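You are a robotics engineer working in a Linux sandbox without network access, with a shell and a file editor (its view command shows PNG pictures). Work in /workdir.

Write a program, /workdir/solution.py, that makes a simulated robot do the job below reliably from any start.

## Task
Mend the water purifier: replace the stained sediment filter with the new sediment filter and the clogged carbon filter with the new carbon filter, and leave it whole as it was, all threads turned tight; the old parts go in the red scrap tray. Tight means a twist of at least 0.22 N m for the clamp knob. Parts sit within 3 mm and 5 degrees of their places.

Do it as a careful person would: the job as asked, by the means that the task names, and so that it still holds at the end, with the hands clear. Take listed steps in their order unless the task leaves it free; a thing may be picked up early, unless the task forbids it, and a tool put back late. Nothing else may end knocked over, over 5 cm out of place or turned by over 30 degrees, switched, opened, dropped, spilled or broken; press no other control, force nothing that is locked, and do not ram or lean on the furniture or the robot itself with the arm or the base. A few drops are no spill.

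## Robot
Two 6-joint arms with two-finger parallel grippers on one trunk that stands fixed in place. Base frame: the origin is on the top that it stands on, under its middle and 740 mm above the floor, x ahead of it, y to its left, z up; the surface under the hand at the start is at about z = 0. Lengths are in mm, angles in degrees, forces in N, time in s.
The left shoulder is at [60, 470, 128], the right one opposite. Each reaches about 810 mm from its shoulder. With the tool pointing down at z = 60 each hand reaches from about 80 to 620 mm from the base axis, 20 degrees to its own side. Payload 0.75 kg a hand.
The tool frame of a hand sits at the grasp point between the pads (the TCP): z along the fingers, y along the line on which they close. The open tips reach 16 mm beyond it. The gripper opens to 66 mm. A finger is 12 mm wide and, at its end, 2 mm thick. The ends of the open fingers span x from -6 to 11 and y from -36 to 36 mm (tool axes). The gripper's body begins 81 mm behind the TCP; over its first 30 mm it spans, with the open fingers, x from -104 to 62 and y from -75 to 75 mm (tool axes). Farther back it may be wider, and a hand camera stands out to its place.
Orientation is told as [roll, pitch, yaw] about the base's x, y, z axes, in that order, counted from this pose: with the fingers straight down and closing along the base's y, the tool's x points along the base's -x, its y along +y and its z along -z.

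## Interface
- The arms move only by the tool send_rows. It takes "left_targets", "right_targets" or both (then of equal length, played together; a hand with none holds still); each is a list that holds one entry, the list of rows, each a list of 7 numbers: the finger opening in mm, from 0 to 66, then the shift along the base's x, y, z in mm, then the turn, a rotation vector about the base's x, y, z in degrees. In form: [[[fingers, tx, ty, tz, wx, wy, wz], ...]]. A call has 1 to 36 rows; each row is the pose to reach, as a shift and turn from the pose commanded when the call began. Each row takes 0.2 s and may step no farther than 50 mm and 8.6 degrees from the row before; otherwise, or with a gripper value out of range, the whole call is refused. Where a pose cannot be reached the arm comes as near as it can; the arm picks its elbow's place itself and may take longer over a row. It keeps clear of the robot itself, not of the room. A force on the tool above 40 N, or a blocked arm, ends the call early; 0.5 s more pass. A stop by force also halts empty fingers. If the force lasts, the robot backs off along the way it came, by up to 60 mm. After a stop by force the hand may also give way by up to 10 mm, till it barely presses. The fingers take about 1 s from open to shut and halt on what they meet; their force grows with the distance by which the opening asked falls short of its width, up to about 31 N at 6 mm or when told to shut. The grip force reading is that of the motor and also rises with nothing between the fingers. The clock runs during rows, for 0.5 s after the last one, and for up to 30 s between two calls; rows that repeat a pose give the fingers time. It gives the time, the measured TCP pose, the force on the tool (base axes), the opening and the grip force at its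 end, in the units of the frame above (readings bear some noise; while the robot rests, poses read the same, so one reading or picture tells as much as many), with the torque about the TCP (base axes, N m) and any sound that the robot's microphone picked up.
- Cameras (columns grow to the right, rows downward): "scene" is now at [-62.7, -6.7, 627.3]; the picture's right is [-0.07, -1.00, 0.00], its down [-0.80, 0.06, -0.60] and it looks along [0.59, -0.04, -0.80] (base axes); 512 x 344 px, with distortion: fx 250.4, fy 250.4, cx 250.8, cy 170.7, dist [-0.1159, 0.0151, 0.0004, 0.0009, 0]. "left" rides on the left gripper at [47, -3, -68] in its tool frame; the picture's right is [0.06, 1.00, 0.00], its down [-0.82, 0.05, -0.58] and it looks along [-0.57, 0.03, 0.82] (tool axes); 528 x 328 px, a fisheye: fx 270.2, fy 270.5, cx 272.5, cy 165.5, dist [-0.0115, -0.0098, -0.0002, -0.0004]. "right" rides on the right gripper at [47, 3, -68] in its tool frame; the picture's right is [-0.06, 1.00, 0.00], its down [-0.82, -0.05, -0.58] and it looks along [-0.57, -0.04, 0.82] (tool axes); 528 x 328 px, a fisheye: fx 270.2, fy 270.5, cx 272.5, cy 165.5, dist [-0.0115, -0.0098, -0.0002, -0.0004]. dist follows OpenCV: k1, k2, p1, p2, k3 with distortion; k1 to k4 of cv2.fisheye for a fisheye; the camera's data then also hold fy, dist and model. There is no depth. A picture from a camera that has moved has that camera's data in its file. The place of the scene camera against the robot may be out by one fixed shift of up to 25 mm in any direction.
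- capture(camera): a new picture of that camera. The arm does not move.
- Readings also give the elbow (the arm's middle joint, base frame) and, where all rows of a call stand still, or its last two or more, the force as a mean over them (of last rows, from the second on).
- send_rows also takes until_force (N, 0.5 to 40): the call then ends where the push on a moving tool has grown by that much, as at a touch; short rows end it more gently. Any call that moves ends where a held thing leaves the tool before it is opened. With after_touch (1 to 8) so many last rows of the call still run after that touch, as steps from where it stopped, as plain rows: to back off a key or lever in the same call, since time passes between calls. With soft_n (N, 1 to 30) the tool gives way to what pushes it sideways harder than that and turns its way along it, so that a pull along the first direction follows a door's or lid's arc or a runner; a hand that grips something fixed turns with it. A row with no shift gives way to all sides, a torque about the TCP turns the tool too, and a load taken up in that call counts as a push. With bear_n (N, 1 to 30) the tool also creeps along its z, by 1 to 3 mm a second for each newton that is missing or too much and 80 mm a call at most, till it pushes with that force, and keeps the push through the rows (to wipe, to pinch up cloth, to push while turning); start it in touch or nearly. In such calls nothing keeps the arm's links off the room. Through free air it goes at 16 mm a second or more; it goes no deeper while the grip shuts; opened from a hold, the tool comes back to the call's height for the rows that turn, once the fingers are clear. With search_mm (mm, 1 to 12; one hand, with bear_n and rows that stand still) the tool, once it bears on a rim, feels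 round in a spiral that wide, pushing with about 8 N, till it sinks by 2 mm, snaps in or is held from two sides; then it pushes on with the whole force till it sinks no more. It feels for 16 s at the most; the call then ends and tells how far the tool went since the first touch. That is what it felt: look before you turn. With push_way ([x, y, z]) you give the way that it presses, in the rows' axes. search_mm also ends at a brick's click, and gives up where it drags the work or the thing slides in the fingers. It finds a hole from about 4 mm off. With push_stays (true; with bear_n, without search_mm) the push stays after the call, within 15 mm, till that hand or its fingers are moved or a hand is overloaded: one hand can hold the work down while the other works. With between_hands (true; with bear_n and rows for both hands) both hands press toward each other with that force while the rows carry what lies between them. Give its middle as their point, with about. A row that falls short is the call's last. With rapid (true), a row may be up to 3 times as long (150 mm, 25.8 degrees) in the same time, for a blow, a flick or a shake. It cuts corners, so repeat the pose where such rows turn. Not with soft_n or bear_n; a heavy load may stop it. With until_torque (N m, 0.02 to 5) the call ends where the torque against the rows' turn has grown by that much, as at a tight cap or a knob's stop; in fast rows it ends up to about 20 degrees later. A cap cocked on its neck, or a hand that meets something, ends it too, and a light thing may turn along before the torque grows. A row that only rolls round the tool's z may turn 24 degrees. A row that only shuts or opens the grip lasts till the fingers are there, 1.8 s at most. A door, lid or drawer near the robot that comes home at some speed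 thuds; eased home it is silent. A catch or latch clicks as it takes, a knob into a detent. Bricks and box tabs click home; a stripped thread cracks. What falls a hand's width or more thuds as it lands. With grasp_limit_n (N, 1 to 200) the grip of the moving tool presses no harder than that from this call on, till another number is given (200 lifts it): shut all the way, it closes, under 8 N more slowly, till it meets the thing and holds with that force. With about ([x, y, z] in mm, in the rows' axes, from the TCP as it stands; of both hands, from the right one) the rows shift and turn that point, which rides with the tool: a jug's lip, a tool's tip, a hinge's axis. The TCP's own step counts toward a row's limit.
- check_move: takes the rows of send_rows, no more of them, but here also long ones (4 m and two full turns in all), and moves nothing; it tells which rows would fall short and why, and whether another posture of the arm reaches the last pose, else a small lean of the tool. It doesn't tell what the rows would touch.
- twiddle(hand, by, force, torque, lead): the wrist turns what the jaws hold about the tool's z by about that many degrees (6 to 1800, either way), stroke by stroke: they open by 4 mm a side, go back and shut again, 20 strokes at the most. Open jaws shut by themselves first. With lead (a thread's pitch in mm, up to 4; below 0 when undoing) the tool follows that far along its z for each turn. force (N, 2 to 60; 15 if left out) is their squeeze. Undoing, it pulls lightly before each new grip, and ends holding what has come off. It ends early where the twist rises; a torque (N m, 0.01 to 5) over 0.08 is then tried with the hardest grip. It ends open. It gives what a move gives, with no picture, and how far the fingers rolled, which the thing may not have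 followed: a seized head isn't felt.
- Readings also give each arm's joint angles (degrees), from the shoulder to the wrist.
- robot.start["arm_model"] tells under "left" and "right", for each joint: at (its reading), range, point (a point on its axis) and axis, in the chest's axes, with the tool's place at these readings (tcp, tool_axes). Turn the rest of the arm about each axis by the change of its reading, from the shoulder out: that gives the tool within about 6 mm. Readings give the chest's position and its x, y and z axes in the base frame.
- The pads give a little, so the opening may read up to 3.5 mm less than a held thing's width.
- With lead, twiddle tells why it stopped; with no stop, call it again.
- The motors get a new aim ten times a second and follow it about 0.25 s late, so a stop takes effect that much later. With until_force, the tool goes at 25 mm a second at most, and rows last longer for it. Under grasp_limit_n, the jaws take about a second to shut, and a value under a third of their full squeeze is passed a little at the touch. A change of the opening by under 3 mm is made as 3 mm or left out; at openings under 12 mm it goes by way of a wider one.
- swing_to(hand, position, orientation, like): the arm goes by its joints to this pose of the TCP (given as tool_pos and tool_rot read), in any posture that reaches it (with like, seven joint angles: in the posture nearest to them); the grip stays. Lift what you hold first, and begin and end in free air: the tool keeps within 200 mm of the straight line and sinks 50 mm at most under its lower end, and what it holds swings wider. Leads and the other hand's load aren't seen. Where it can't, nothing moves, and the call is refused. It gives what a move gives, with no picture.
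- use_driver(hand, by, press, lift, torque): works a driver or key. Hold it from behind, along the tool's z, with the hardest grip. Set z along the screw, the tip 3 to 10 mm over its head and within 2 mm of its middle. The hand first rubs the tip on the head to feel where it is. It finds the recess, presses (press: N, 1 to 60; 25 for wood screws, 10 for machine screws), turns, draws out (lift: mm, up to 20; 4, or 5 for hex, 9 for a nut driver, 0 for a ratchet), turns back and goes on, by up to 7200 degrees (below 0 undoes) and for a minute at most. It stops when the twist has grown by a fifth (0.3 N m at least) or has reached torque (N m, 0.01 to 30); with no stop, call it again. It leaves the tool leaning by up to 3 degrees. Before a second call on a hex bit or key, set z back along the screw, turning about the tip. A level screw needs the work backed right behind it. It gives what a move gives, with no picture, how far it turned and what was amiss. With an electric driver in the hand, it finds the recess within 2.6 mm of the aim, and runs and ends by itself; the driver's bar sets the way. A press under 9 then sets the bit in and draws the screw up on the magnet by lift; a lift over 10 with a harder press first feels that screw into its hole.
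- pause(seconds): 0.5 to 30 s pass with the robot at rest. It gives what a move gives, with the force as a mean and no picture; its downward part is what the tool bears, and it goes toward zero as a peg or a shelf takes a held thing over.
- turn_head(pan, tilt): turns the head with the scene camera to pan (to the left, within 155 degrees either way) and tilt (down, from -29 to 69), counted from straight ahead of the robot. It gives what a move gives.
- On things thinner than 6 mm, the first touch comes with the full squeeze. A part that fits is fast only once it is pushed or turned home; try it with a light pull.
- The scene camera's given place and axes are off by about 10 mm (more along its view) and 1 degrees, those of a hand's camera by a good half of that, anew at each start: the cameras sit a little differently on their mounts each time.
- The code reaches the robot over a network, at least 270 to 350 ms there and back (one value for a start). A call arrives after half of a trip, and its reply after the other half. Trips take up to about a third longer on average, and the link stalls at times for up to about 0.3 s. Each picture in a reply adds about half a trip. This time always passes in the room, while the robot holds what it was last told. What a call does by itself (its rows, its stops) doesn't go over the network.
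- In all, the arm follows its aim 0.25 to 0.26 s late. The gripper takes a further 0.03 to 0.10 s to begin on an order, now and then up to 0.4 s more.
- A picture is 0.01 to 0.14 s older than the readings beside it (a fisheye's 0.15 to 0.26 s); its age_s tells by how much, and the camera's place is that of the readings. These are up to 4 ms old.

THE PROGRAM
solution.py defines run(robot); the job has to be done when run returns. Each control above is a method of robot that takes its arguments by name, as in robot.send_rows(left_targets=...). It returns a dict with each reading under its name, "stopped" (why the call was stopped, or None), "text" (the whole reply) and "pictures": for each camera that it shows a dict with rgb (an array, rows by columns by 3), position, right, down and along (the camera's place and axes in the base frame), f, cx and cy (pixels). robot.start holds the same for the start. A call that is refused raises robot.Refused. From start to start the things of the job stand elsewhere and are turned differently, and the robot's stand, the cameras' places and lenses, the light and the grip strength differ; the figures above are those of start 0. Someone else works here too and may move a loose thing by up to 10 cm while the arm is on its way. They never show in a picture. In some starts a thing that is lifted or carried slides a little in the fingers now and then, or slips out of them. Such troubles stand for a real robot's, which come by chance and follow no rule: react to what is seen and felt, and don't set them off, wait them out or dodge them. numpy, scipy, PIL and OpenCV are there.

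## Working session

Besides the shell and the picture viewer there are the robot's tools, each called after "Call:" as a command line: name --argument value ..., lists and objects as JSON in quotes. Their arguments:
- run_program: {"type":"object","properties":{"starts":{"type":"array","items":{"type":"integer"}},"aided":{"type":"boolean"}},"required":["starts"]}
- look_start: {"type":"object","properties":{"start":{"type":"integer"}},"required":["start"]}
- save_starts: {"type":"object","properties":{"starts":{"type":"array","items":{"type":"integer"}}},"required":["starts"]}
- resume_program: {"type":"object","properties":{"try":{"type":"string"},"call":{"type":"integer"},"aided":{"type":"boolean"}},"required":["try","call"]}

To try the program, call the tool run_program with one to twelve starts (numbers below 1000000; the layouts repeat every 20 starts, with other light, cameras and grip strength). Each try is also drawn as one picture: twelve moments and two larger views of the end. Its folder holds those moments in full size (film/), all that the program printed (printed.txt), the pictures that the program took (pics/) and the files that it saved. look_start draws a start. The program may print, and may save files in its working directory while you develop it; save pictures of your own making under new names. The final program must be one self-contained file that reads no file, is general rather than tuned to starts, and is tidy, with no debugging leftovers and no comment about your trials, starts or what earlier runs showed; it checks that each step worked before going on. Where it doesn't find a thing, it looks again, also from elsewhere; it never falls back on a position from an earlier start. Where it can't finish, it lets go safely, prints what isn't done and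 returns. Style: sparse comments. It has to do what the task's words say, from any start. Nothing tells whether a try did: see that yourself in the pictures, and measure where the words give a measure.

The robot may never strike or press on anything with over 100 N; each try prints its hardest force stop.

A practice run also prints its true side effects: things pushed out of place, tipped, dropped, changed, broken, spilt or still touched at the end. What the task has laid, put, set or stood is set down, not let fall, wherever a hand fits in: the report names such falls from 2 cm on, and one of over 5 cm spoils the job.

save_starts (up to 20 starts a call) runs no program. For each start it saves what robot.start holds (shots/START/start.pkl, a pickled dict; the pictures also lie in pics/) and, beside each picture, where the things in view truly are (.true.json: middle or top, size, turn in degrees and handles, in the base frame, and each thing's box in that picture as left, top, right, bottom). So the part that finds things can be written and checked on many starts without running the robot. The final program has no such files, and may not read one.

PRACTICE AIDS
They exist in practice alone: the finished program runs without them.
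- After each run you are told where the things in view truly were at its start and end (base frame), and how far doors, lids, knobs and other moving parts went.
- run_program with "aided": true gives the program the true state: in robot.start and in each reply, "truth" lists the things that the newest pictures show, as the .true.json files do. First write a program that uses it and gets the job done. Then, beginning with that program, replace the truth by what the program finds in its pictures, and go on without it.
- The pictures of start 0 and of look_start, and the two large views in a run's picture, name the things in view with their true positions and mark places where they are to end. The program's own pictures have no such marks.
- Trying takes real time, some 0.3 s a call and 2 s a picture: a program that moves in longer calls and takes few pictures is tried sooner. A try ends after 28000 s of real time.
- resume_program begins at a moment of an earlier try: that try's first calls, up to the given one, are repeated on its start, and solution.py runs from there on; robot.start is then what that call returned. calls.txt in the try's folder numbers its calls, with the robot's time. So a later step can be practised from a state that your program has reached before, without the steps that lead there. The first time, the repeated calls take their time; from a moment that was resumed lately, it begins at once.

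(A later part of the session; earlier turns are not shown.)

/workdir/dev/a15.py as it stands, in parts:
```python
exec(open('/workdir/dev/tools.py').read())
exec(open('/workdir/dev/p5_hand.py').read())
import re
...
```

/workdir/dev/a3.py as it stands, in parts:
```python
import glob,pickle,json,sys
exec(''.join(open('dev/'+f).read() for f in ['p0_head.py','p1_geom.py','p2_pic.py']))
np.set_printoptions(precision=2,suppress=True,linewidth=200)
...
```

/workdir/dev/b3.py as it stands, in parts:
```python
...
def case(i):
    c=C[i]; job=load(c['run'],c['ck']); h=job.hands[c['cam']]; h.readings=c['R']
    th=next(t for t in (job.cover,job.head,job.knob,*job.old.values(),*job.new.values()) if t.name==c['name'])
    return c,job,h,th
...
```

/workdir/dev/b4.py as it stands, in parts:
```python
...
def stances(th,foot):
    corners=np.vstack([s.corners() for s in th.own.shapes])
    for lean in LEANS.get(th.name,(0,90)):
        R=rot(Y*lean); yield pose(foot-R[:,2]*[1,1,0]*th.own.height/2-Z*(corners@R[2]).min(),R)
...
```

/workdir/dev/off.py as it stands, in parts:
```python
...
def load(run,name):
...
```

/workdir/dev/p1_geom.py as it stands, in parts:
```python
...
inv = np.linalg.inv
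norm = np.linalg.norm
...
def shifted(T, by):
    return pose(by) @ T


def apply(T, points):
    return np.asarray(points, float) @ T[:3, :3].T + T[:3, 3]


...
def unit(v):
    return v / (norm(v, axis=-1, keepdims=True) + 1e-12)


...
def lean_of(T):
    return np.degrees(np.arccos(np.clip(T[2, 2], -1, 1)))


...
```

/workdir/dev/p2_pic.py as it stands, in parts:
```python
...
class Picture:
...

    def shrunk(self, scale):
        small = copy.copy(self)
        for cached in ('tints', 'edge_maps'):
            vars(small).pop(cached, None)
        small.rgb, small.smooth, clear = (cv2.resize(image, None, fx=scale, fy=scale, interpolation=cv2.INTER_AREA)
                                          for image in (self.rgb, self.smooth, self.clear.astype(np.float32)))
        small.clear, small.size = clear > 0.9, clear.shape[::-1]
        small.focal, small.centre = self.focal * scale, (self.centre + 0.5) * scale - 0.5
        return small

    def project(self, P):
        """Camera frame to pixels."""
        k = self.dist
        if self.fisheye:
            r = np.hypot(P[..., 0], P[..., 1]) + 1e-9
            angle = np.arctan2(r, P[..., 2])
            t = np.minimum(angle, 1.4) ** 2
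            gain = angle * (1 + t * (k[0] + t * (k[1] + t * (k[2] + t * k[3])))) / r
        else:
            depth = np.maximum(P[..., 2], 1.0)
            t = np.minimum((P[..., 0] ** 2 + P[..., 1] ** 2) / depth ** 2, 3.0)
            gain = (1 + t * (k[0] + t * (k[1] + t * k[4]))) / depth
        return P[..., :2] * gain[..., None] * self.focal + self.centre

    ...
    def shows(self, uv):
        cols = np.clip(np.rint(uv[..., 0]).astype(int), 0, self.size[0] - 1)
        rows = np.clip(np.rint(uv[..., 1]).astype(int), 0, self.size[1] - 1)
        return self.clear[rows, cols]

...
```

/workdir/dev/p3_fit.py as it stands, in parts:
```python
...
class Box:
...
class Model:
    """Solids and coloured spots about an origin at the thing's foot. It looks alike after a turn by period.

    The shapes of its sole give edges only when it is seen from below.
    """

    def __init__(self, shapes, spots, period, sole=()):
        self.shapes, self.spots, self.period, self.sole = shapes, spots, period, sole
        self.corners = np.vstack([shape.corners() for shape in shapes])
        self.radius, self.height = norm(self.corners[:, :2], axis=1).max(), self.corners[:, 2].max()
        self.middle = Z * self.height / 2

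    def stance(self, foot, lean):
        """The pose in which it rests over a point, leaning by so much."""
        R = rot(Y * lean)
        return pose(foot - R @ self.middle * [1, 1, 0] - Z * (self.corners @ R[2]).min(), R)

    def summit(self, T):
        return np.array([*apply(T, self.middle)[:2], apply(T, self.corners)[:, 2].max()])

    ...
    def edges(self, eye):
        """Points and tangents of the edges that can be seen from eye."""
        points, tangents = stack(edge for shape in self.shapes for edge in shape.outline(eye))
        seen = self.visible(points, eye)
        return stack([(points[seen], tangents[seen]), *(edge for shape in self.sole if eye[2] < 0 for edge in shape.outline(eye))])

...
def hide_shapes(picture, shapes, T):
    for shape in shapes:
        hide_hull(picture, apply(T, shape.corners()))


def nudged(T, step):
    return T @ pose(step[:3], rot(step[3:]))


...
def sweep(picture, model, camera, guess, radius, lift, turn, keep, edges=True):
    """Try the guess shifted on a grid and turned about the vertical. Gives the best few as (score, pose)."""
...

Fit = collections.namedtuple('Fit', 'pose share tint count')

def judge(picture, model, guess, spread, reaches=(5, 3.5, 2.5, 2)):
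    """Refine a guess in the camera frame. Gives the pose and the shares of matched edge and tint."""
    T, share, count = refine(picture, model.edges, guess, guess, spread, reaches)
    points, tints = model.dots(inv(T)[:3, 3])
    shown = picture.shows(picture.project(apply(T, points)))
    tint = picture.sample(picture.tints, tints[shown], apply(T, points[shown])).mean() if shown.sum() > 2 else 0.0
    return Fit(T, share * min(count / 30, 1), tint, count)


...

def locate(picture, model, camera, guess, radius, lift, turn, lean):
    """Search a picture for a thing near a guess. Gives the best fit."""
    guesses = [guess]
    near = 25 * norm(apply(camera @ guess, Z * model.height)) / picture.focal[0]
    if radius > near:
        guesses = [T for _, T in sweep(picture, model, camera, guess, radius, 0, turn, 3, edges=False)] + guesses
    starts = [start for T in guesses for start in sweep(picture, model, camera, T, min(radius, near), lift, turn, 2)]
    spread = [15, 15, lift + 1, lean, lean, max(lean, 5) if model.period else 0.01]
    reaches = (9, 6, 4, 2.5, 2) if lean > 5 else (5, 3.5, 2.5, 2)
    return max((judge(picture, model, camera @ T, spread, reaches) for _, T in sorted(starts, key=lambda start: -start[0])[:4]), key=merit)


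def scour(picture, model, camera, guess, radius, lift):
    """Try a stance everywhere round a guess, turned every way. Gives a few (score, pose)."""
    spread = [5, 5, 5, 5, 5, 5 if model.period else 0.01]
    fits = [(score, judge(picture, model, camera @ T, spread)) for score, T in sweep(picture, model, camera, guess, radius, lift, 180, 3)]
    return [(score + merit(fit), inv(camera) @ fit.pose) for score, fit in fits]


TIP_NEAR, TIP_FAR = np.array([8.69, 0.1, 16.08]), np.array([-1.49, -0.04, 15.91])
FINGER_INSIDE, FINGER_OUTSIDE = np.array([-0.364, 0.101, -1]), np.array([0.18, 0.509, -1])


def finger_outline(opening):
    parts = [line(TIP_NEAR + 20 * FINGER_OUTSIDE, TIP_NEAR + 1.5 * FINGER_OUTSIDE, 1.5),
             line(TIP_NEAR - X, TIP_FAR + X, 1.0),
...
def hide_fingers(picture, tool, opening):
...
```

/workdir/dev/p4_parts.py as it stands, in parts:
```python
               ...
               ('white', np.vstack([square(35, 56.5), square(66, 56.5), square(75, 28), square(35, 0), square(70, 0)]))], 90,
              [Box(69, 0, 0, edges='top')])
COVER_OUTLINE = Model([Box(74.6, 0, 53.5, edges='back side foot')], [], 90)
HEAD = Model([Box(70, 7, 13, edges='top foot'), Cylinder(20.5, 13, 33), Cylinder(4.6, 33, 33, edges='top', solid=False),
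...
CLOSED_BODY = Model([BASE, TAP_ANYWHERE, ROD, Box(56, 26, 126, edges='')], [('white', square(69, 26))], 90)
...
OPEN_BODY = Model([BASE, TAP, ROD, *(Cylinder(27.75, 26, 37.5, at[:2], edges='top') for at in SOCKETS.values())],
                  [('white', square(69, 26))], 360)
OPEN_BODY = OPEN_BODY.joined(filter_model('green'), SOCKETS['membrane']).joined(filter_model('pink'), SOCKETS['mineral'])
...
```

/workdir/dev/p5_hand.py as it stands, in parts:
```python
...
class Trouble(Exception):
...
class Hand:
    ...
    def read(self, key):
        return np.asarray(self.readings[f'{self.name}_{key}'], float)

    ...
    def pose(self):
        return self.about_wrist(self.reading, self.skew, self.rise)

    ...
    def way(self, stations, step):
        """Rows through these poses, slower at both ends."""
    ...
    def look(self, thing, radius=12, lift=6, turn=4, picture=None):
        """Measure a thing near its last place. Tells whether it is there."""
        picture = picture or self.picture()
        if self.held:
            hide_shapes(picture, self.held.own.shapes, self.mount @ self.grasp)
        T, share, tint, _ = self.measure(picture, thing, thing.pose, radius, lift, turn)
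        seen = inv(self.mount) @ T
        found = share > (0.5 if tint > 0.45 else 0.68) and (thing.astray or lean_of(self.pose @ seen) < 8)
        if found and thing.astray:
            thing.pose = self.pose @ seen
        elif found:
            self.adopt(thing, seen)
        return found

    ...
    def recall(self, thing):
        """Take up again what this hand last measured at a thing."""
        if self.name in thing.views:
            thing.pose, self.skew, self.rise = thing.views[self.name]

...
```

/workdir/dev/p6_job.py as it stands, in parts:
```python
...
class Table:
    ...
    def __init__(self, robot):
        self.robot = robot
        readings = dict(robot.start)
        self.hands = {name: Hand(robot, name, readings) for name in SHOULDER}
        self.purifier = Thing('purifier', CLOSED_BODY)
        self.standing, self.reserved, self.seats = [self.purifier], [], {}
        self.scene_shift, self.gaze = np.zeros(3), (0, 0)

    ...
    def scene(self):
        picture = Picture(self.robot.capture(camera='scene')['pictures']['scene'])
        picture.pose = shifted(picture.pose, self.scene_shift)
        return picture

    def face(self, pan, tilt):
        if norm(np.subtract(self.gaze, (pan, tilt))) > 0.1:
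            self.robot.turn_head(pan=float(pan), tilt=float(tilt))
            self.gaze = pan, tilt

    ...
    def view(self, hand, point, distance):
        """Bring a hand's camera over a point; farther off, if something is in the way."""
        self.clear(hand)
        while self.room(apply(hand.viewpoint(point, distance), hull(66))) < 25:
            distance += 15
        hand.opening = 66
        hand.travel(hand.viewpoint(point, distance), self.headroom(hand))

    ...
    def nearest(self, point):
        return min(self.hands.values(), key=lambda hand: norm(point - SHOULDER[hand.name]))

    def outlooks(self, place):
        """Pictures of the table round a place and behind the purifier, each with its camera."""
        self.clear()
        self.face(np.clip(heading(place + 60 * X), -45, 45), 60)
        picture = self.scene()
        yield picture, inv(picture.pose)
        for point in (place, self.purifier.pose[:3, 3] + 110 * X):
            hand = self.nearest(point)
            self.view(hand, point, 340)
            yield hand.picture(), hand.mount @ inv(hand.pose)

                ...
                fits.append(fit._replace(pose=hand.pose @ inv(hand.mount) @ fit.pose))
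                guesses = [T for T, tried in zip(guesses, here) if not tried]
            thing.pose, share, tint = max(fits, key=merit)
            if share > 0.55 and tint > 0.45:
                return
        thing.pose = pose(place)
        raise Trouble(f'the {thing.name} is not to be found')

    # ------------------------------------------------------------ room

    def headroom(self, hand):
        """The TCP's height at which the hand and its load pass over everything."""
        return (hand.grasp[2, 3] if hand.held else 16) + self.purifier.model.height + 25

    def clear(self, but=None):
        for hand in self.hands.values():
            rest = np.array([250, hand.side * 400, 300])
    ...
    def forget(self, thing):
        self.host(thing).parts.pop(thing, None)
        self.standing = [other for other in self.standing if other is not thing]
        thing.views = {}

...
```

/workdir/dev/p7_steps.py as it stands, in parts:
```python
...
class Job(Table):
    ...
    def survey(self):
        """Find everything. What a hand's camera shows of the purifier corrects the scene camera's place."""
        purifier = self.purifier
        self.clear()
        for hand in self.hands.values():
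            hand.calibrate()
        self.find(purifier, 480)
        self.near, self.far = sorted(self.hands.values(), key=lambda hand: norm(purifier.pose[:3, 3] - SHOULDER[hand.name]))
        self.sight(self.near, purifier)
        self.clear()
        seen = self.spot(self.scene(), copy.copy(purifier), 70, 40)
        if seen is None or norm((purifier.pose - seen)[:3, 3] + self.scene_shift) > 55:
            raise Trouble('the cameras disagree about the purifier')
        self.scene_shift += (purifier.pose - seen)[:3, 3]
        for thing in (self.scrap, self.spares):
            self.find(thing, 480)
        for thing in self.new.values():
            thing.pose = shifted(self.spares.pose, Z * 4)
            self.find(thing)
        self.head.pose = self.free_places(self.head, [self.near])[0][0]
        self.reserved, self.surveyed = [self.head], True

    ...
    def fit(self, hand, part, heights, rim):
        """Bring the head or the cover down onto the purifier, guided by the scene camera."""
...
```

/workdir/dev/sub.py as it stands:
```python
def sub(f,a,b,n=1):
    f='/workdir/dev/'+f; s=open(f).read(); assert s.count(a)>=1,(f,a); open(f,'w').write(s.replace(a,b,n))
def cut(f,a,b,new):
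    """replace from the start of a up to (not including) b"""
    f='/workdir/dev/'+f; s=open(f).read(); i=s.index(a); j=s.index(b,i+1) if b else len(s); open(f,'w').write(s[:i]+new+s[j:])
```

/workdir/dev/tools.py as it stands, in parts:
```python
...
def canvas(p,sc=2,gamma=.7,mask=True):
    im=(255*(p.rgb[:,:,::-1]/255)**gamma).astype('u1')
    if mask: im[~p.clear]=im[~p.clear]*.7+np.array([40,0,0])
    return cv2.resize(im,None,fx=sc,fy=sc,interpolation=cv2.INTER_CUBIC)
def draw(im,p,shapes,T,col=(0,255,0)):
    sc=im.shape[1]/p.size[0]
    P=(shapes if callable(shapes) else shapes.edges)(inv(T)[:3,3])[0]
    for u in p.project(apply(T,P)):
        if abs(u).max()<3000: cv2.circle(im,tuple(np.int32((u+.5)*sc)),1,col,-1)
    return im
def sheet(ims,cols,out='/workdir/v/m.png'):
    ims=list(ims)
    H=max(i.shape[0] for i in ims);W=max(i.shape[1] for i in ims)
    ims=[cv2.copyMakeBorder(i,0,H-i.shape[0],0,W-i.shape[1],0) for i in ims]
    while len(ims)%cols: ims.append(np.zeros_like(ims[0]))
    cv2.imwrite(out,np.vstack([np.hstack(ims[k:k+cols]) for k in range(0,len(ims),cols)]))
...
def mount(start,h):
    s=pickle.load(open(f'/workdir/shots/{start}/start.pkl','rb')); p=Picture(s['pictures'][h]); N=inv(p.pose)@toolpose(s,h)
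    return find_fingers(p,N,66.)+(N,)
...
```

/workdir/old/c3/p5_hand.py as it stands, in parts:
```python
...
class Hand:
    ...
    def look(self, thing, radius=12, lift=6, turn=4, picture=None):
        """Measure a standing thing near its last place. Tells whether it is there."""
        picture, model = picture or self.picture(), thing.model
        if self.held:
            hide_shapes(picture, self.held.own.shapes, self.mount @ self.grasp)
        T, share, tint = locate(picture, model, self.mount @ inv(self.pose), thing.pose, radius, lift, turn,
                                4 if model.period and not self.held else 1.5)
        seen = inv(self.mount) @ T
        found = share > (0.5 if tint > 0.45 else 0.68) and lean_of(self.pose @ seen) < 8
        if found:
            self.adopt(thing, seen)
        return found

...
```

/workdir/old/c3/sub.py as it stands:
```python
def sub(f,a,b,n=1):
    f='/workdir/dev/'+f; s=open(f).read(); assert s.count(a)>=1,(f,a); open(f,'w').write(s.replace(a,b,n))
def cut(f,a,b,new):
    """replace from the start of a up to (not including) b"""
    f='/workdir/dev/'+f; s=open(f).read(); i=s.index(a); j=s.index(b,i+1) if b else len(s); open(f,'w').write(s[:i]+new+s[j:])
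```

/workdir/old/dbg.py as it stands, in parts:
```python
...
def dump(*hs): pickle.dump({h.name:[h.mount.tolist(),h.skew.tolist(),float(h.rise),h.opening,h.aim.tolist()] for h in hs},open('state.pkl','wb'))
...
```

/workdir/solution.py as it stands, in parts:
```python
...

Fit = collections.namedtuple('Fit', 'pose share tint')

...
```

View /workdir/v/m.png

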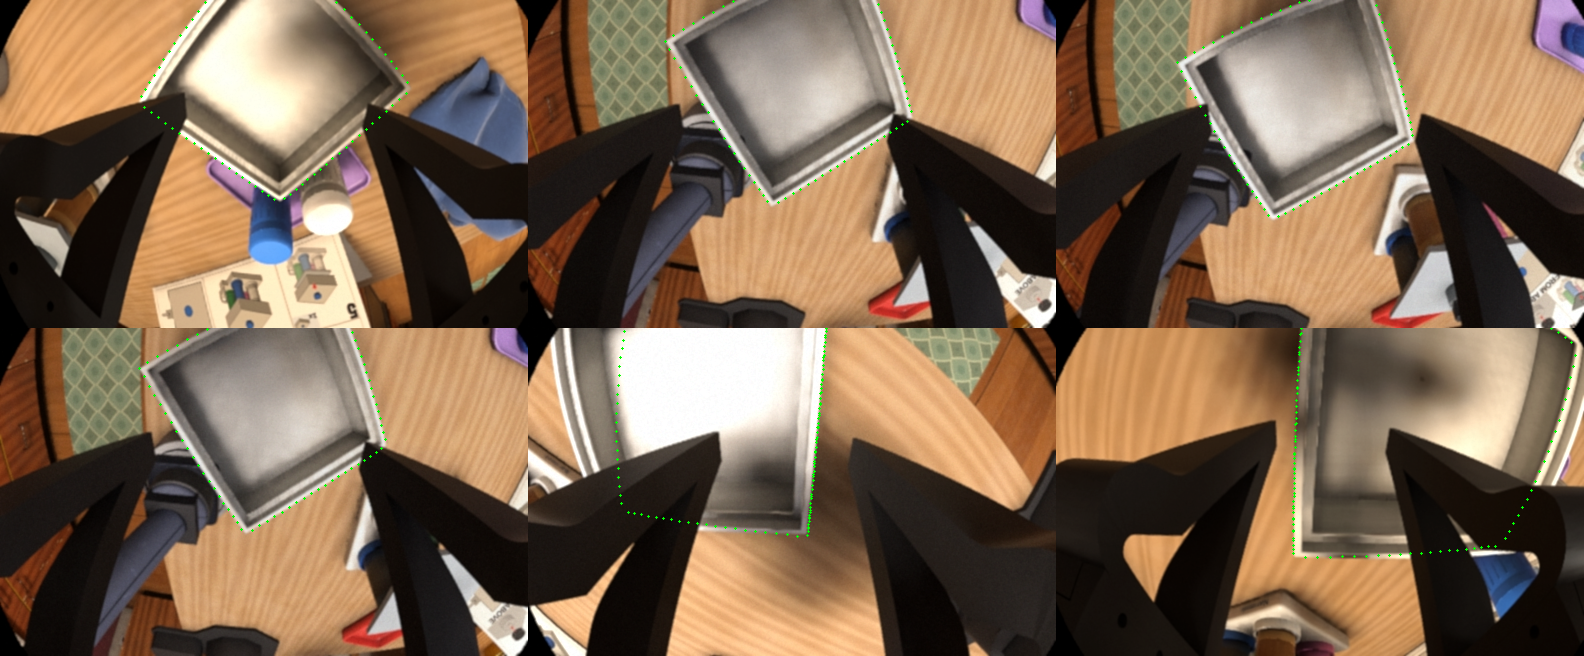

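```bash
cd /workdir && cat > /tmp/ed.py <<'EOF'
exec(open('/workdir/dev/sub.py').read())
cut('p2_pic.py','    def shrunk(self','    def project(self','''    def altered(self, **changes):
        other = copy.copy(self)
        vars(other).update({'tints': self.tints, **changes})
        vars(other).pop('edge_maps', None)
        return other

    def shrunk(self, scale):
        shrink = lambda image: cv2.resize(image.astype(np.float32), None, fx=scale, fy=scale, interpolation=cv2.INTER_AREA)
        clear = shrink(self.clear) > 0.9
        return self.altered(rgb=shrink(self.rgb), smooth=shrink(self.smooth), tints=np.array([shrink(tint) for tint in self.tints]),
                            clear=clear, size=clear.shape[::-1], focal=self.focal * scale, centre=(self.centre + 0.5) * scale - 0.5)

    def warmth(self):
        """The picture without its shading, in which a white thing shows only its silhouette."""
        warm = 100 + 120 * (self.smooth[..., [0] * 3] - self.smooth[..., [2] * 3]) / (self.smooth.max(-1, keepdims=True) + 15)
        return self.altered(rgb=warm, smooth=warm)

''')
sub('p3_fit.py',"'pose share tint count'","'pose share tint'")
sub('p3_fit.py',", tint, count)",", tint)")
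sub('p5_hand.py',"T, share, tint, _ = ","T, share, tint = ")
sub('p6_job.py',"T, share, tint, _ = ","T, share, tint = ")
sub('p3_fit.py',"""    The shapes of its sole give edges only when it is seen from below.
    \"\"\"

    def __init__(self, shapes, spots, period, sole=()):
        self.shapes, self.spots, self.period, self.sole = shapes, spots, period, sole""","""    Seen from below it also shows the edges of its sole, or if hollow, too many to tell apart.
    \"\"\"

    def __init__(self, shapes, spots, period, sole=(), hollow=False):
        self.shapes, self.spots, self.period, self.sole, self.hollow = shapes, spots, period, sole, hollow""")
sub('p4_parts.py',"], 90,\n              [Box(69, 0, 0, edges='top')])","], 90, hollow=True)")
sub('p3_fit.py',"def nudged(T, step):",'''def hide_unchanged(picture, before):
    change = np.log((picture.smooth + 15) / (before.smooth + 15))
    changed = ndimage.binary_opening(norm(change - np.median(change, (0, 1)), axis=-1) > 0.2, np.ones((3, 3)))
    picture.clear = picture.clear & ndimage.binary_dilation(changed, iterations=6)


def nudged(T, step):''')
cut('p3_fit.py',"def locate(","    guesses = [guess]",'''def suited(picture, model, T):
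    return picture.warmth() if model.hollow and inv(T)[2, 3] < 0 else picture


def locate(picture, model, camera, guess, radius, lift, turn, lean):
    """Search a picture for a thing near a guess. Gives the best fit."""
    picture = suited(picture, model, camera @ guess)
''')
cut('p3_fit.py',"def scour(","TIP_NEAR, TIP_FAR =",'''def scour(picture, model, camera, guess, radius, lift):
    """Try a stance everywhere round a guess, turned every way. Gives a few (credit, pose); more matched edge earns more."""
    picture = suited(picture, model, camera @ guess)
    size = max(model.radius, model.height / 2) * picture.focal[0] / norm(apply(camera @ guess, model.middle))
    small = picture.shrunk(min((24 if model.period else 16) / size, 1))
    spread = [10, 10, 10, 8, 8, 8 if model.period else 0.01]
    for _, T in sweep(small, model, camera, guess, radius, lift, 180, 3):
        T, share, tint = judge(picture, model, judge(small, model, camera @ T, spread).pose, spread)
        shown = picture.shows(picture.project(apply(T, model.edges(inv(T)[:3, 3])[0])))
        yield (share - 0.4) * shown.sum() / np.sqrt(100 * len(shown)) + 0.5 * tint, inv(camera) @ T


''')
cut('p6_job.py',"    def outlooks(","    # ------------------------------------------------------------ room",'''    def overview(self):
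        self.clear()
        self.face(0, 62)
        return self.scene()

    def hunt(self, picture, camera, thing, place, radius, lift):
        """How a thing may lie round a place, on the table or on the purifier, as (credit, pose); the likeliest first."""
        model, seat = thing.own, (self.purifier.pose @ self.seats[thing])[:3, 3]
        grounds = [(place * [1, 1, 0], radius, lift, thing.leans)]
        if norm((seat - place)[:2]) < radius + 60:
            grounds.append((seat, 90, 20, [0] if model.period else thing.leans))
        found = []
        for foot, radius, lift, leans in grounds:
            bare = copy.copy(picture)
            for other in [] if model.period and foot is seat else self.standing:
                hide_shapes(bare, [shape for shape in other.model.shapes if shape.solid and shape.z1 > foot[2] + 10], camera @ other.pose)
            found += [fit for lean in leans for fit in scour(bare, model, camera, model.stance(foot, lean), radius, lift)]
        return sorted(found, key=lambda fit: -fit[0])

    def haunts(self, thing):
        """Where to look for a stray thing: where the scene has changed, where it was lost, and behind the purifier."""
        picture, purifier = self.overview(), self.purifier.summit
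        hide_unchanged(picture, self.before)
        seen = [thing.own.summit(T) for credit, T in self.hunt(picture, inv(picture.pose), thing, thing.summit, 350, 0) if credit > 0.4]
        lost = np.array([*thing.summit[:2], min(thing.summit[2], purifier[2] if norm((thing.summit - purifier)[:2]) < 100 else 50)])
        points = [*seen[:1], lost, (purifier + 125 * unit(purifier - picture.pose[:3, 3] * [1, 1, 0] - Z * purifier[2])) * [1, 1, 0], *seen[1:]]
        for _ in range(5):
            if points:
                yield points[0]
                points = [point for point in points if norm(point - points[0]) > 70]

    def search(self, thing):
        """Find a stray thing, however it lies. Close looks decide between the likely places and stances."""
        best = 0.5, None
        for point in self.haunts(thing):
            hand = self.nearest(point)
            hand.recall(self.purifier)
            self.view(hand, point, 210)
            best = max(best, self.hunt(hand.picture(), hand.mount @ inv(hand.pose), thing, point, 80, 22)[0], key=lambda fit: fit[0])
            if best[0] > 0.8:
                break
        if best[1] is None:
            raise Trouble(f'the {thing.name} is not to be found')
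        thing.pose = best[1]

''')
sub('p6_job.py',"self.scene_shift, self.gaze = np.zeros(3), (0, 0)","self.scene_shift, self.gaze, self.before = np.zeros(3), (0, 0), None")
sub('p7_steps.py',"        self.head.pose = self.free_places","        self.before = self.overview()\n        self.head.pose = self.free_places")
EOF
python3 /tmp/ed.py
cat > dev/h8.py <<'EOF'
src=open('/workdir/dev/b3.py').read().split("if __name__")[0]; exec(src)
import json
Model.sole=();Model.hollow=False
class R0: start={}
def renew(job):
    H=Hand; globals()['Hand']=lambda *a:None; new=Job(R0); globals()['Hand']=H
    for a,b in zip([job.cover,job.head,job.knob,*job.old.values(),*job.new.values(),job.scrap,job.spares],[new.cover,new.head,new.knob,*new.old.values(),*new.new.values(),new.scrap,new.spares]):
        for k in 'own contact depth leans top under'.split(): setattr(a,k,getattr(b,k))
        a.astray=False
    job.purifier.own=OPEN_BODY if len(job.purifier.own.shapes)>5 else CLOSED_BODY
    for t in (job.cover,job.head,job.knob,*job.old.values(),*job.new.values()):
        if t not in job.seats: job.seats[t]=new.seats[[n for n in new.seats if n.name==t.name][0]]
if __name__=='__main__':
  OUT={}
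  for i in map(int,sys.argv[2:]):
    c,job,h,th=case(i); renew(job); job.forget(th); tc=np.array(c['truth']['centre'],float); t0=time.time()
    p=Picture(c['scene']); p.pose=shifted(p.pose,job.scene_shift)
    d=json.load(open(f"/workdir/runs/{c['run']}/pics/000_scene.json")); same=norm(np.array(d['along'])-c['scene']['along'])<.002
    if same:
        d['rgb']=cv2.imread(f"/workdir/runs/{c['run']}/pics/000_scene.png")[:,:,::-1]; hide_unchanged(p,Picture(d)); cv2.imwrite(f'/workdir/v/d{i}.png',canvas(p,1))
    A=job.hunt(p,inv(p.pose),th,th.summit,350,0); t1=time.time()
    p=Picture(c['hand']); hide_fingers(p,h.mount,h.width)
    B=job.hunt(p,h.mount@inv(h.pose),th,tc,80,22)
    row=lambda F:[(s,apply(T,th.own.middle)-tc,lean_of(T),T) for s,T in F]
    OUT[i]=(th.name,c['truth']['tilt'],row(A),row(B),same,t1-t0,time.time()-t1)
  pickle.dump(OUT,open(sys.argv[1],'wb'))
EOF
cat > dev/h9.py <<'EOF'
import pickle,numpy as np,sys
from numpy.linalg import norm
O={**pickle.load(open('/workdir/v/h0.pkl','rb')),**pickle.load(open('/workdir/v/h1.pkl','rb'))}
def right(name,tilt,f,near):
    l=f[2]
    if 'filter' in name and 'head' not in name: l=min(l,180-l); tilt=min(tilt,180-tilt)
    return norm(f[1])<near and (near>40 or abs(l-tilt)<20)
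if __name__=='__main__':
  for i in sorted(O):
    name,tilt,A,B,same,ta,tb=O[i]; out=f'{i} {name[:9]} t{tilt} {"D" if same else ""} {ta:.0f}+{tb:.0f}s'
    for F,near in ((A,45),(B,35)):
        good=[f for f in F if right(name,tilt,f,near)]; wrong=[f for f in F if not right(name,tilt,f,near)]
        s=lambda F:'%.2f d%.0f z%.0f l%.0f'%(F[0][0],norm(F[0][1]),F[0][1][2],F[0][2]) if F else '-'
        out+=' | '+('' if good and good[0] is F[0] else 'XX ')+s(good)+' / '+s(wrong)
    print(out)
EOF
export OMP_NUM_THREADS=1; (python3 dev/h8.py v/h0.pkl $(seq 0 2 49) & python3 dev/h8.py v/h1.pkl $(seq 1 2 49); wait); python3 dev/h9.py
```

```text
0 new sedim t0  2+1s | 1.11 d18 z-6 l1 / 0.85 d62 z-30 l101 | 0.88 d10 z-1 l1 / 0.56 d68 z-56 l92
1 new carbo t0  2+1s | 1.11 d16 z-4 l2 / 0.82 d52 z-28 l86 | 0.93 d3 z0 l1 / 0.58 d57 z3 l2
2 cover t180  3+1s | 0.86 d10 z-1 l175 / 0.60 d261 z101 l1 | XX 0.77 d19 z-1 l175 / 0.83 d49 z-17 l153
3 new sedim t90  2+0s | 0.98 d29 z-13 l91 / 0.81 d247 z25 l10 | 0.85 d13 z-5 l89 / 0.41 d35 z-15 l6
4 new carbo t90  2+1s | 0.88 d18 z-8 l86 / 0.67 d374 z30 l11 | 1.01 d5 z-2 l86 / 0.55 d27 z-12 l10
5 cover t180  3+1s | 0.91 d23 z-3 l159 / 0.77 d509 z3 l171 | XX - / 0.05 d82 z2 l164
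6 new sedim t0  2+0s | 1.01 d27 z-2 l1 / 0.75 d272 z-41 l96 | 1.00 d5 z2 l0 / 0.55 d80 z-14 l84
7 new carbo t0  2+1s | 1.05 d27 z3 l3 / 0.80 d50 z-20 l92 | 0.87 d10 z0 l1 / 0.52 d72 z0 l0
8 cover t180  3+1s | 0.93 d27 z9 l179 / 0.71 d488 z-1 l174 | XX -0.00 d13 z-1 l178 / 0.00 d39 z-23 l4
9 new sedim t90  2+1s | 0.88 d14 z-2 l95 / 0.82 d445 z22 l8 | 0.91 d7 z-1 l87 / 0.46 d15 z-4 l9
10 new carbo t0  2+1s | 1.06 d5 z-2 l2 / 0.89 d46 z-30 l94 | 0.97 d4 z2 l1 / 0.41 d46 z-39 l83
11 cover t90  4+1s | XX 0.59 d10 z4 l92 / 0.64 d163 z63 l8 | 0.77 d21 z-7 l83 / 0.70 d88 z-57 l173
12 new sedim t0  2+0s | 1.09 d10 z-5 l1 / 0.90 d54 z-29 l98 | 0.62 d25 z-18 l1 / 0.52 d85 z-48 l86
13 new carbo t0  2+0s | 1.10 d7 z-3 l2 / 0.66 d256 z-2 l15 | 0.88 d14 z-1 l1 / 0.56 d75 z2 l1
14 cover t4  3+2s | 1.29 d9 z-7 l4 / 0.70 d201 z-129 l3 | 0.99 d5 z-0 l3 / 0.54 d130 z-82 l95
15 new sedim t0  2+1s | 1.08 d21 z-4 l1 / 0.89 d66 z-27 l98 | 0.86 d5 z2 l1 / 0.54 d82 z-59 l96
16 new carbo t90  2+1s | 1.08 d25 z-11 l90 / 0.82 d51 z-11 l99 | 0.64 d19 z-15 l89 / 0.53 d38 z14 l85
17 cover t163  4+1s | 0.76 d31 z-9 l149 / 0.59 d306 z-3 l178 | XX - / 0.35 d107 z63 l88
18 new sedim t0  2+1s | 1.09 d20 z-4 l1 / 0.82 d308 z-28 l87 | 1.04 d8 z-0 l1 / 0.65 d78 z-55 l90
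19 new carbo t90  2+1s | 0.93 d24 z18 l12 / 0.64 d365 z27 l2 | XX 0.34 d33 z32 l91 / 0.66 d37 z33 l93
20 cover t165  4+1s | XX 0.68 d36 z-15 l162 / 0.82 d438 z-5 l178 | XX 0.37 d30 z-23 l164 / 0.40 d56 z12 l96
21 new sedim t90  2+1s | 0.83 d22 z-10 l91 / 0.77 d182 z26 l8 | XX 0.49 d33 z6 l88 / 0.62 d43 z-36 l108
22 new carbo t0  2+0s | 1.12 d3 z-3 l2 / 0.62 d211 z-5 l16 | 0.92 d9 z-3 l7 / 0.49 d27 z-17 l99
23 cover t180  3+1s | 1.03 d11 z8 l180 / 0.59 d325 z95 l2 | XX - / 0.00 d92 z19 l1
24 new sedim t0  2+1s | 1.15 d10 z-6 l1 / 0.73 d216 z-8 l5 | 1.03 d4 z3 l1 / 0.63 d80 z-50 l92
25 new carbo t0  2+0s | 1.14 d9 z-4 l3 / 0.63 d276 z-7 l13 | 0.96 d2 z0 l1 / 0.53 d75 z2 l1
26 cover t168  3+1s | 0.83 d11 z-0 l165 / 0.55 d235 z109 l13 | XX 0.64 d28 z-18 l167 / 0.76 d54 z-15 l147
27 clamp kno t0  3+8s | 0.86 d10 z9 l3 / 0.86 d302 z-131 l83 | 0.83 d9 z7 l5 / 0.69 d5 z4 l178
28 filter he t0  3+1s | 1.17 d16 z-9 l1 / 0.83 d366 z-119 l4 | 1.05 d3 z-2 l1 / 0.71 d153 z-122 l4
29 clamp kno t180  2+8s | 0.98 d9 z6 l179 / 0.88 d241 z-127 l90 | 0.82 d14 z6 l168 / 0.77 d13 z3 l11
30 filter he t0  3+1s | 1.26 d17 z-8 l2 / 0.79 d334 z-107 l14 | 1.07 d12 z-1 l0 / 0.67 d127 z-100 l2
31 clamp kno t90  3+8s | XX 0.89 d26 z-1 l102 / 0.90 d52 z28 l102 | 0.89 d22 z6 l90 / 0.79 d138 z-111 l80
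32 filter he t0  3+1s | 1.27 d26 z-3 l3 / 0.76 d339 z-111 l10 | 1.16 d21 z-2 l0 / 0.71 d118 z-97 l0
33 clamp kno t0  2+8s | 0.88 d35 z22 l6 / 0.88 d290 z-126 l90 | 0.80 d12 z10 l16 / 0.71 d9 z3 l178
34 filter he t178  3+1s | 1.35 d18 z-18 l177 / 0.75 d408 z3 l167 | 1.20 d11 z1 l178 / 0.63 d17 z-15 l10
35 stained s t90  2+1s | 0.96 d21 z17 l84 / 0.81 d78 z68 l91 | 0.93 d8 z-1 l88 / 0.61 d36 z21 l9
36 clogged c t90  2+0s | XX - / 0.82 d172 z-12 l92 | 0.90 d5 z-0 l93 / 0.60 d34 z-7 l8
37 clamp kno t0  3+8s | 0.83 d14 z12 l2 / 0.81 d299 z-151 l88 | 0.83 d11 z6 l4 / 0.73 d25 z-23 l90
38 clamp kno t180  2+8s | 0.98 d13 z-1 l179 / 0.78 d263 z-126 l91 | 0.81 d7 z2 l177 / 0.79 d6 z3 l16
39 filter he t176  3+1s | 1.16 d24 z-16 l168 / 0.67 d473 z-1 l170 | 1.34 d13 z-3 l176 / 0.74 d17 z11 l4
40 stained s t82  2+1s | 1.06 d15 z-6 l80 / 0.75 d160 z1 l3 | 0.73 d9 z-5 l81 / 0.52 d21 z13 l11
41 clogged c t90  2+0s | XX 0.85 d26 z-13 l105 / 0.91 d430 z-21 l93 | XX 0.56 d16 z-4 l86 / 0.64 d42 z-37 l96
42 clamp kno t0  3+8s | 0.90 d4 z3 l1 / 0.82 d258 z-128 l95 | XX 0.77 d12 z12 l13 / 0.91 d51 z39 l90
43 filter he t180  2+1s | 1.42 d15 z-14 l168 / 0.88 d468 z5 l14 | 1.56 d5 z-4 l180 / 0.70 d5 z3 l5
44 stained s t90  2+1s | 1.05 d7 z6 l89 / 0.90 d52 z50 l7 | 0.98 d33 z-28 l85 / 0.56 d72 z43 l6
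45 clogged c t0  2+1s | XX 0.74 d21 z17 l3 / 0.89 d223 z-37 l1 | XX - / 0.77 d55 z-51 l101
46 clamp kno t0  3+8s | 0.89 d21 z16 l3 / 0.88 d325 z-131 l81 | XX 0.78 d8 z8 l6 / 0.89 d54 z31 l88
47 filter he t180  2+1s | 1.36 d24 z-21 l173 / 0.79 d427 z9 l174 | 1.40 d4 z-3 l180 / 0.62 d83 z-15 l176
48 stained s t90  2+1s | 0.88 d11 z1 l90 / 0.80 d79 z62 l90 | 0.79 d31 z-29 l86 / 0.56 d232 z78 l5
49 clogged c t0  2+1s | XX - / 0.85 d251 z-34 l3 | XX - / 0.48 d92 z-33 l88
```

```bash
cd /workdir && cat > /tmp/ed.py <<'EOF'
exec(open('/workdir/dev/sub.py').read())
sub('p6_job.py',"            found += [fit for lean in leans for fit in scour(bare, model,","            bare = picture.altered(tints=np.where(bare.clear, picture.tints, 0.35))\n            found += [fit for lean in leans for fit in scour(bare, model,")
sub('p3_fit.py',"min((24 if model.period else 16) / size, 1)","min(24 / size, 1)")
sub('p3_fit.py',"    spread = [10, 10, 10, 8, 8, 8 if model.period else 0.01]","    spread = [10, 10, 10, 6, 6, 6] if model.period else [10, 10, 10, 3, 3, 0.01]")
EOF
python3 /tmp/ed.py; export OMP_NUM_THREADS=1; (python3 dev/h8.py v/h0.pkl $(seq 0 2 49) & python3 dev/h8.py v/h1.pkl $(seq 1 2 49); wait); python3 dev/h9.py | grep -v "new .* t0\|filter he\|^5 \|^8 \|^17 \|^20 \|^23 "
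```

```text
2 cover t180  3+1s | 0.86 d10 z-1 l175 / 0.69 d217 z23 l5 | XX 0.77 d19 z-1 l175 / 0.83 d49 z-17 l153
3 new sedim t90  3+1s | 0.99 d27 z-12 l91 / 0.77 d385 z56 l94 | 0.88 d13 z-5 l89 / 0.63 d72 z28 l2
4 new carbo t90  3+1s | 0.79 d19 z-11 l91 / 0.67 d374 z29 l8 | 1.00 d5 z-2 l86 / 0.39 d56 z20 l94
9 new sedim t90  2+1s | 0.88 d25 z-16 l89 / 0.87 d149 z30 l2 | 0.97 d6 z-1 l89 / 0.45 d16 z0 l6
11 cover t90  3+1s | XX 0.59 d10 z4 l92 / 0.64 d163 z64 l8 | 0.78 d21 z-6 l83 / 0.62 d88 z-58 l173
14 cover t4  3+1s | 1.28 d9 z-7 l4 / 0.47 d243 z-94 l95 | 0.99 d5 z-0 l3 / 0.36 d122 z-101 l158
16 new carbo t90  2+1s | 1.07 d22 z-9 l90 / 0.58 d275 z44 l90 | 0.63 d20 z-15 l88 / 0.41 d44 z-4 l4
19 new carbo t90  2+1s | 1.00 d24 z-12 l87 / 0.63 d364 z28 l1 | 0.92 d8 z-3 l90 / 0.56 d27 z-1 l7
21 new sedim t90  3+1s | 1.14 d27 z-22 l91 / 0.85 d217 z-1 l93 | 0.80 d11 z-8 l89 / 0.75 d61 z27 l2
26 cover t168  3+1s | 0.83 d11 z-0 l165 / 0.74 d181 z24 l4 | XX 0.64 d28 z-18 l167 / 0.76 d54 z-15 l147
27 clamp kno t0  2+24s | 0.86 d9 z8 l2 / 0.77 d276 z-128 l92 | 0.83 d7 z5 l3 / 0.70 d4 z3 l179
29 clamp kno t180  3+17s | 0.98 d9 z6 l179 / 0.87 d242 z-127 l90 | 0.83 d12 z-1 l180 / 0.71 d12 z-0 l3
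31 clamp kno t90  4+18s | XX 0.85 d31 z-4 l101 / 0.87 d52 z28 l100 | 0.89 d22 z7 l90 / 0.73 d160 z24 l90
33 clamp kno t0  2+22s | 0.88 d33 z20 l3 / 0.85 d296 z-127 l91 | 0.87 d8 z3 l2 / 0.70 d9 z3 l178
35 stained s t90  3+3s | 0.90 d9 z4 l91 / 0.74 d59 z25 l2 | 0.94 d8 z-1 l88 / 0.60 d34 z19 l8
36 clogged c t90  3+1s | XX - / 0.82 d179 z-11 l92 | 0.73 d8 z6 l91 / 0.54 d37 z-5 l6
37 clamp kno t0  3+17s | XX 0.82 d12 z5 l1 / 0.84 d298 z-151 l90 | 0.79 d10 z4 l2 / 0.68 d32 z-21 l88
38 clamp kno t180  3+22s | 0.98 d13 z-1 l180 / 0.81 d263 z-126 l91 | 0.88 d7 z0 l177 / 0.69 d6 z1 l2
40 stained s t82  3+2s | 1.14 d19 z-10 l81 / 0.77 d192 z34 l3 | 0.76 d7 z-2 l91 / 0.55 d21 z-7 l3
41 clogged c t90  3+1s | 0.89 d17 z-13 l89 / 0.78 d169 z40 l4 | XX -0.04 d32 z-25 l88 / 0.72 d43 z-39 l86
42 clamp kno t0  3+18s | 0.90 d3 z2 l0 / 0.73 d265 z-136 l178 | 0.79 d9 z8 l3 / 0.67 d11 z10 l179
44 stained s t90  5+3s | 1.10 d2 z-2 l90 / 0.90 d45 z43 l6 | 0.87 d6 z-3 l91 / 0.64 d85 z-33 l93
45 clogged c t0  4+2s | 0.90 d5 z5 l3 / 0.86 d228 z-37 l2 | 0.85 d1 z1 l1 / 0.56 d78 z-0 l2
46 clamp kno t0  3+19s | 0.90 d20 z15 l2 / 0.85 d311 z-125 l90 | XX 0.73 d6 z6 l2 / 0.90 d43 z5 l88
48 stained s t90  4+3s | 0.92 d11 z2 l88 / 0.91 d152 z28 l2 | 0.92 d8 z-4 l90 / 0.78 d190 z85 l6
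49 clogged c t0  4+3s | XX 0.72 d15 z-6 l3 / 0.83 d248 z-66 l89 | 0.74 d19 z1 l1 / 0.37 d45 z-23 l90
```

```bash
cd /workdir && cat > dev/h3.py <<'EOF'
exec(open('/workdir/dev/h8.py').read().rsplit("if __name__",1)[0]); exec(open('/workdir/dev/h9.py').read().split("def right")[0])
ims=[]
for i in map(int,sys.argv[3:]):
    c,job,h,th=case(i); renew(job); p=Picture(c['hand']); hide_fingers(p,h.mount,h.width); cam=h.mount@inv(h.pose); f=O[i][3][0]
    u=p.project(apply(cam@f[3],th.own.middle)); s=float(sys.argv[2]); im=cv2.getRectSubPix(draw(canvas(p,s,.7),p,th.own,cam@f[3]),(500,400),tuple(map(float,u*s)))
    cv2.putText(im,f"{i} t{c['truth']['tilt']} {f[0]:.2f} l{f[2]:.0f}",(5,15),0,.5,(0,255,255),1); ims.append(im)
sheet(ims,int(sys.argv[1]))
EOF
python3 dev/h3.py 3 3 46 41 16 21 2 26
```

```text
(no output)
```

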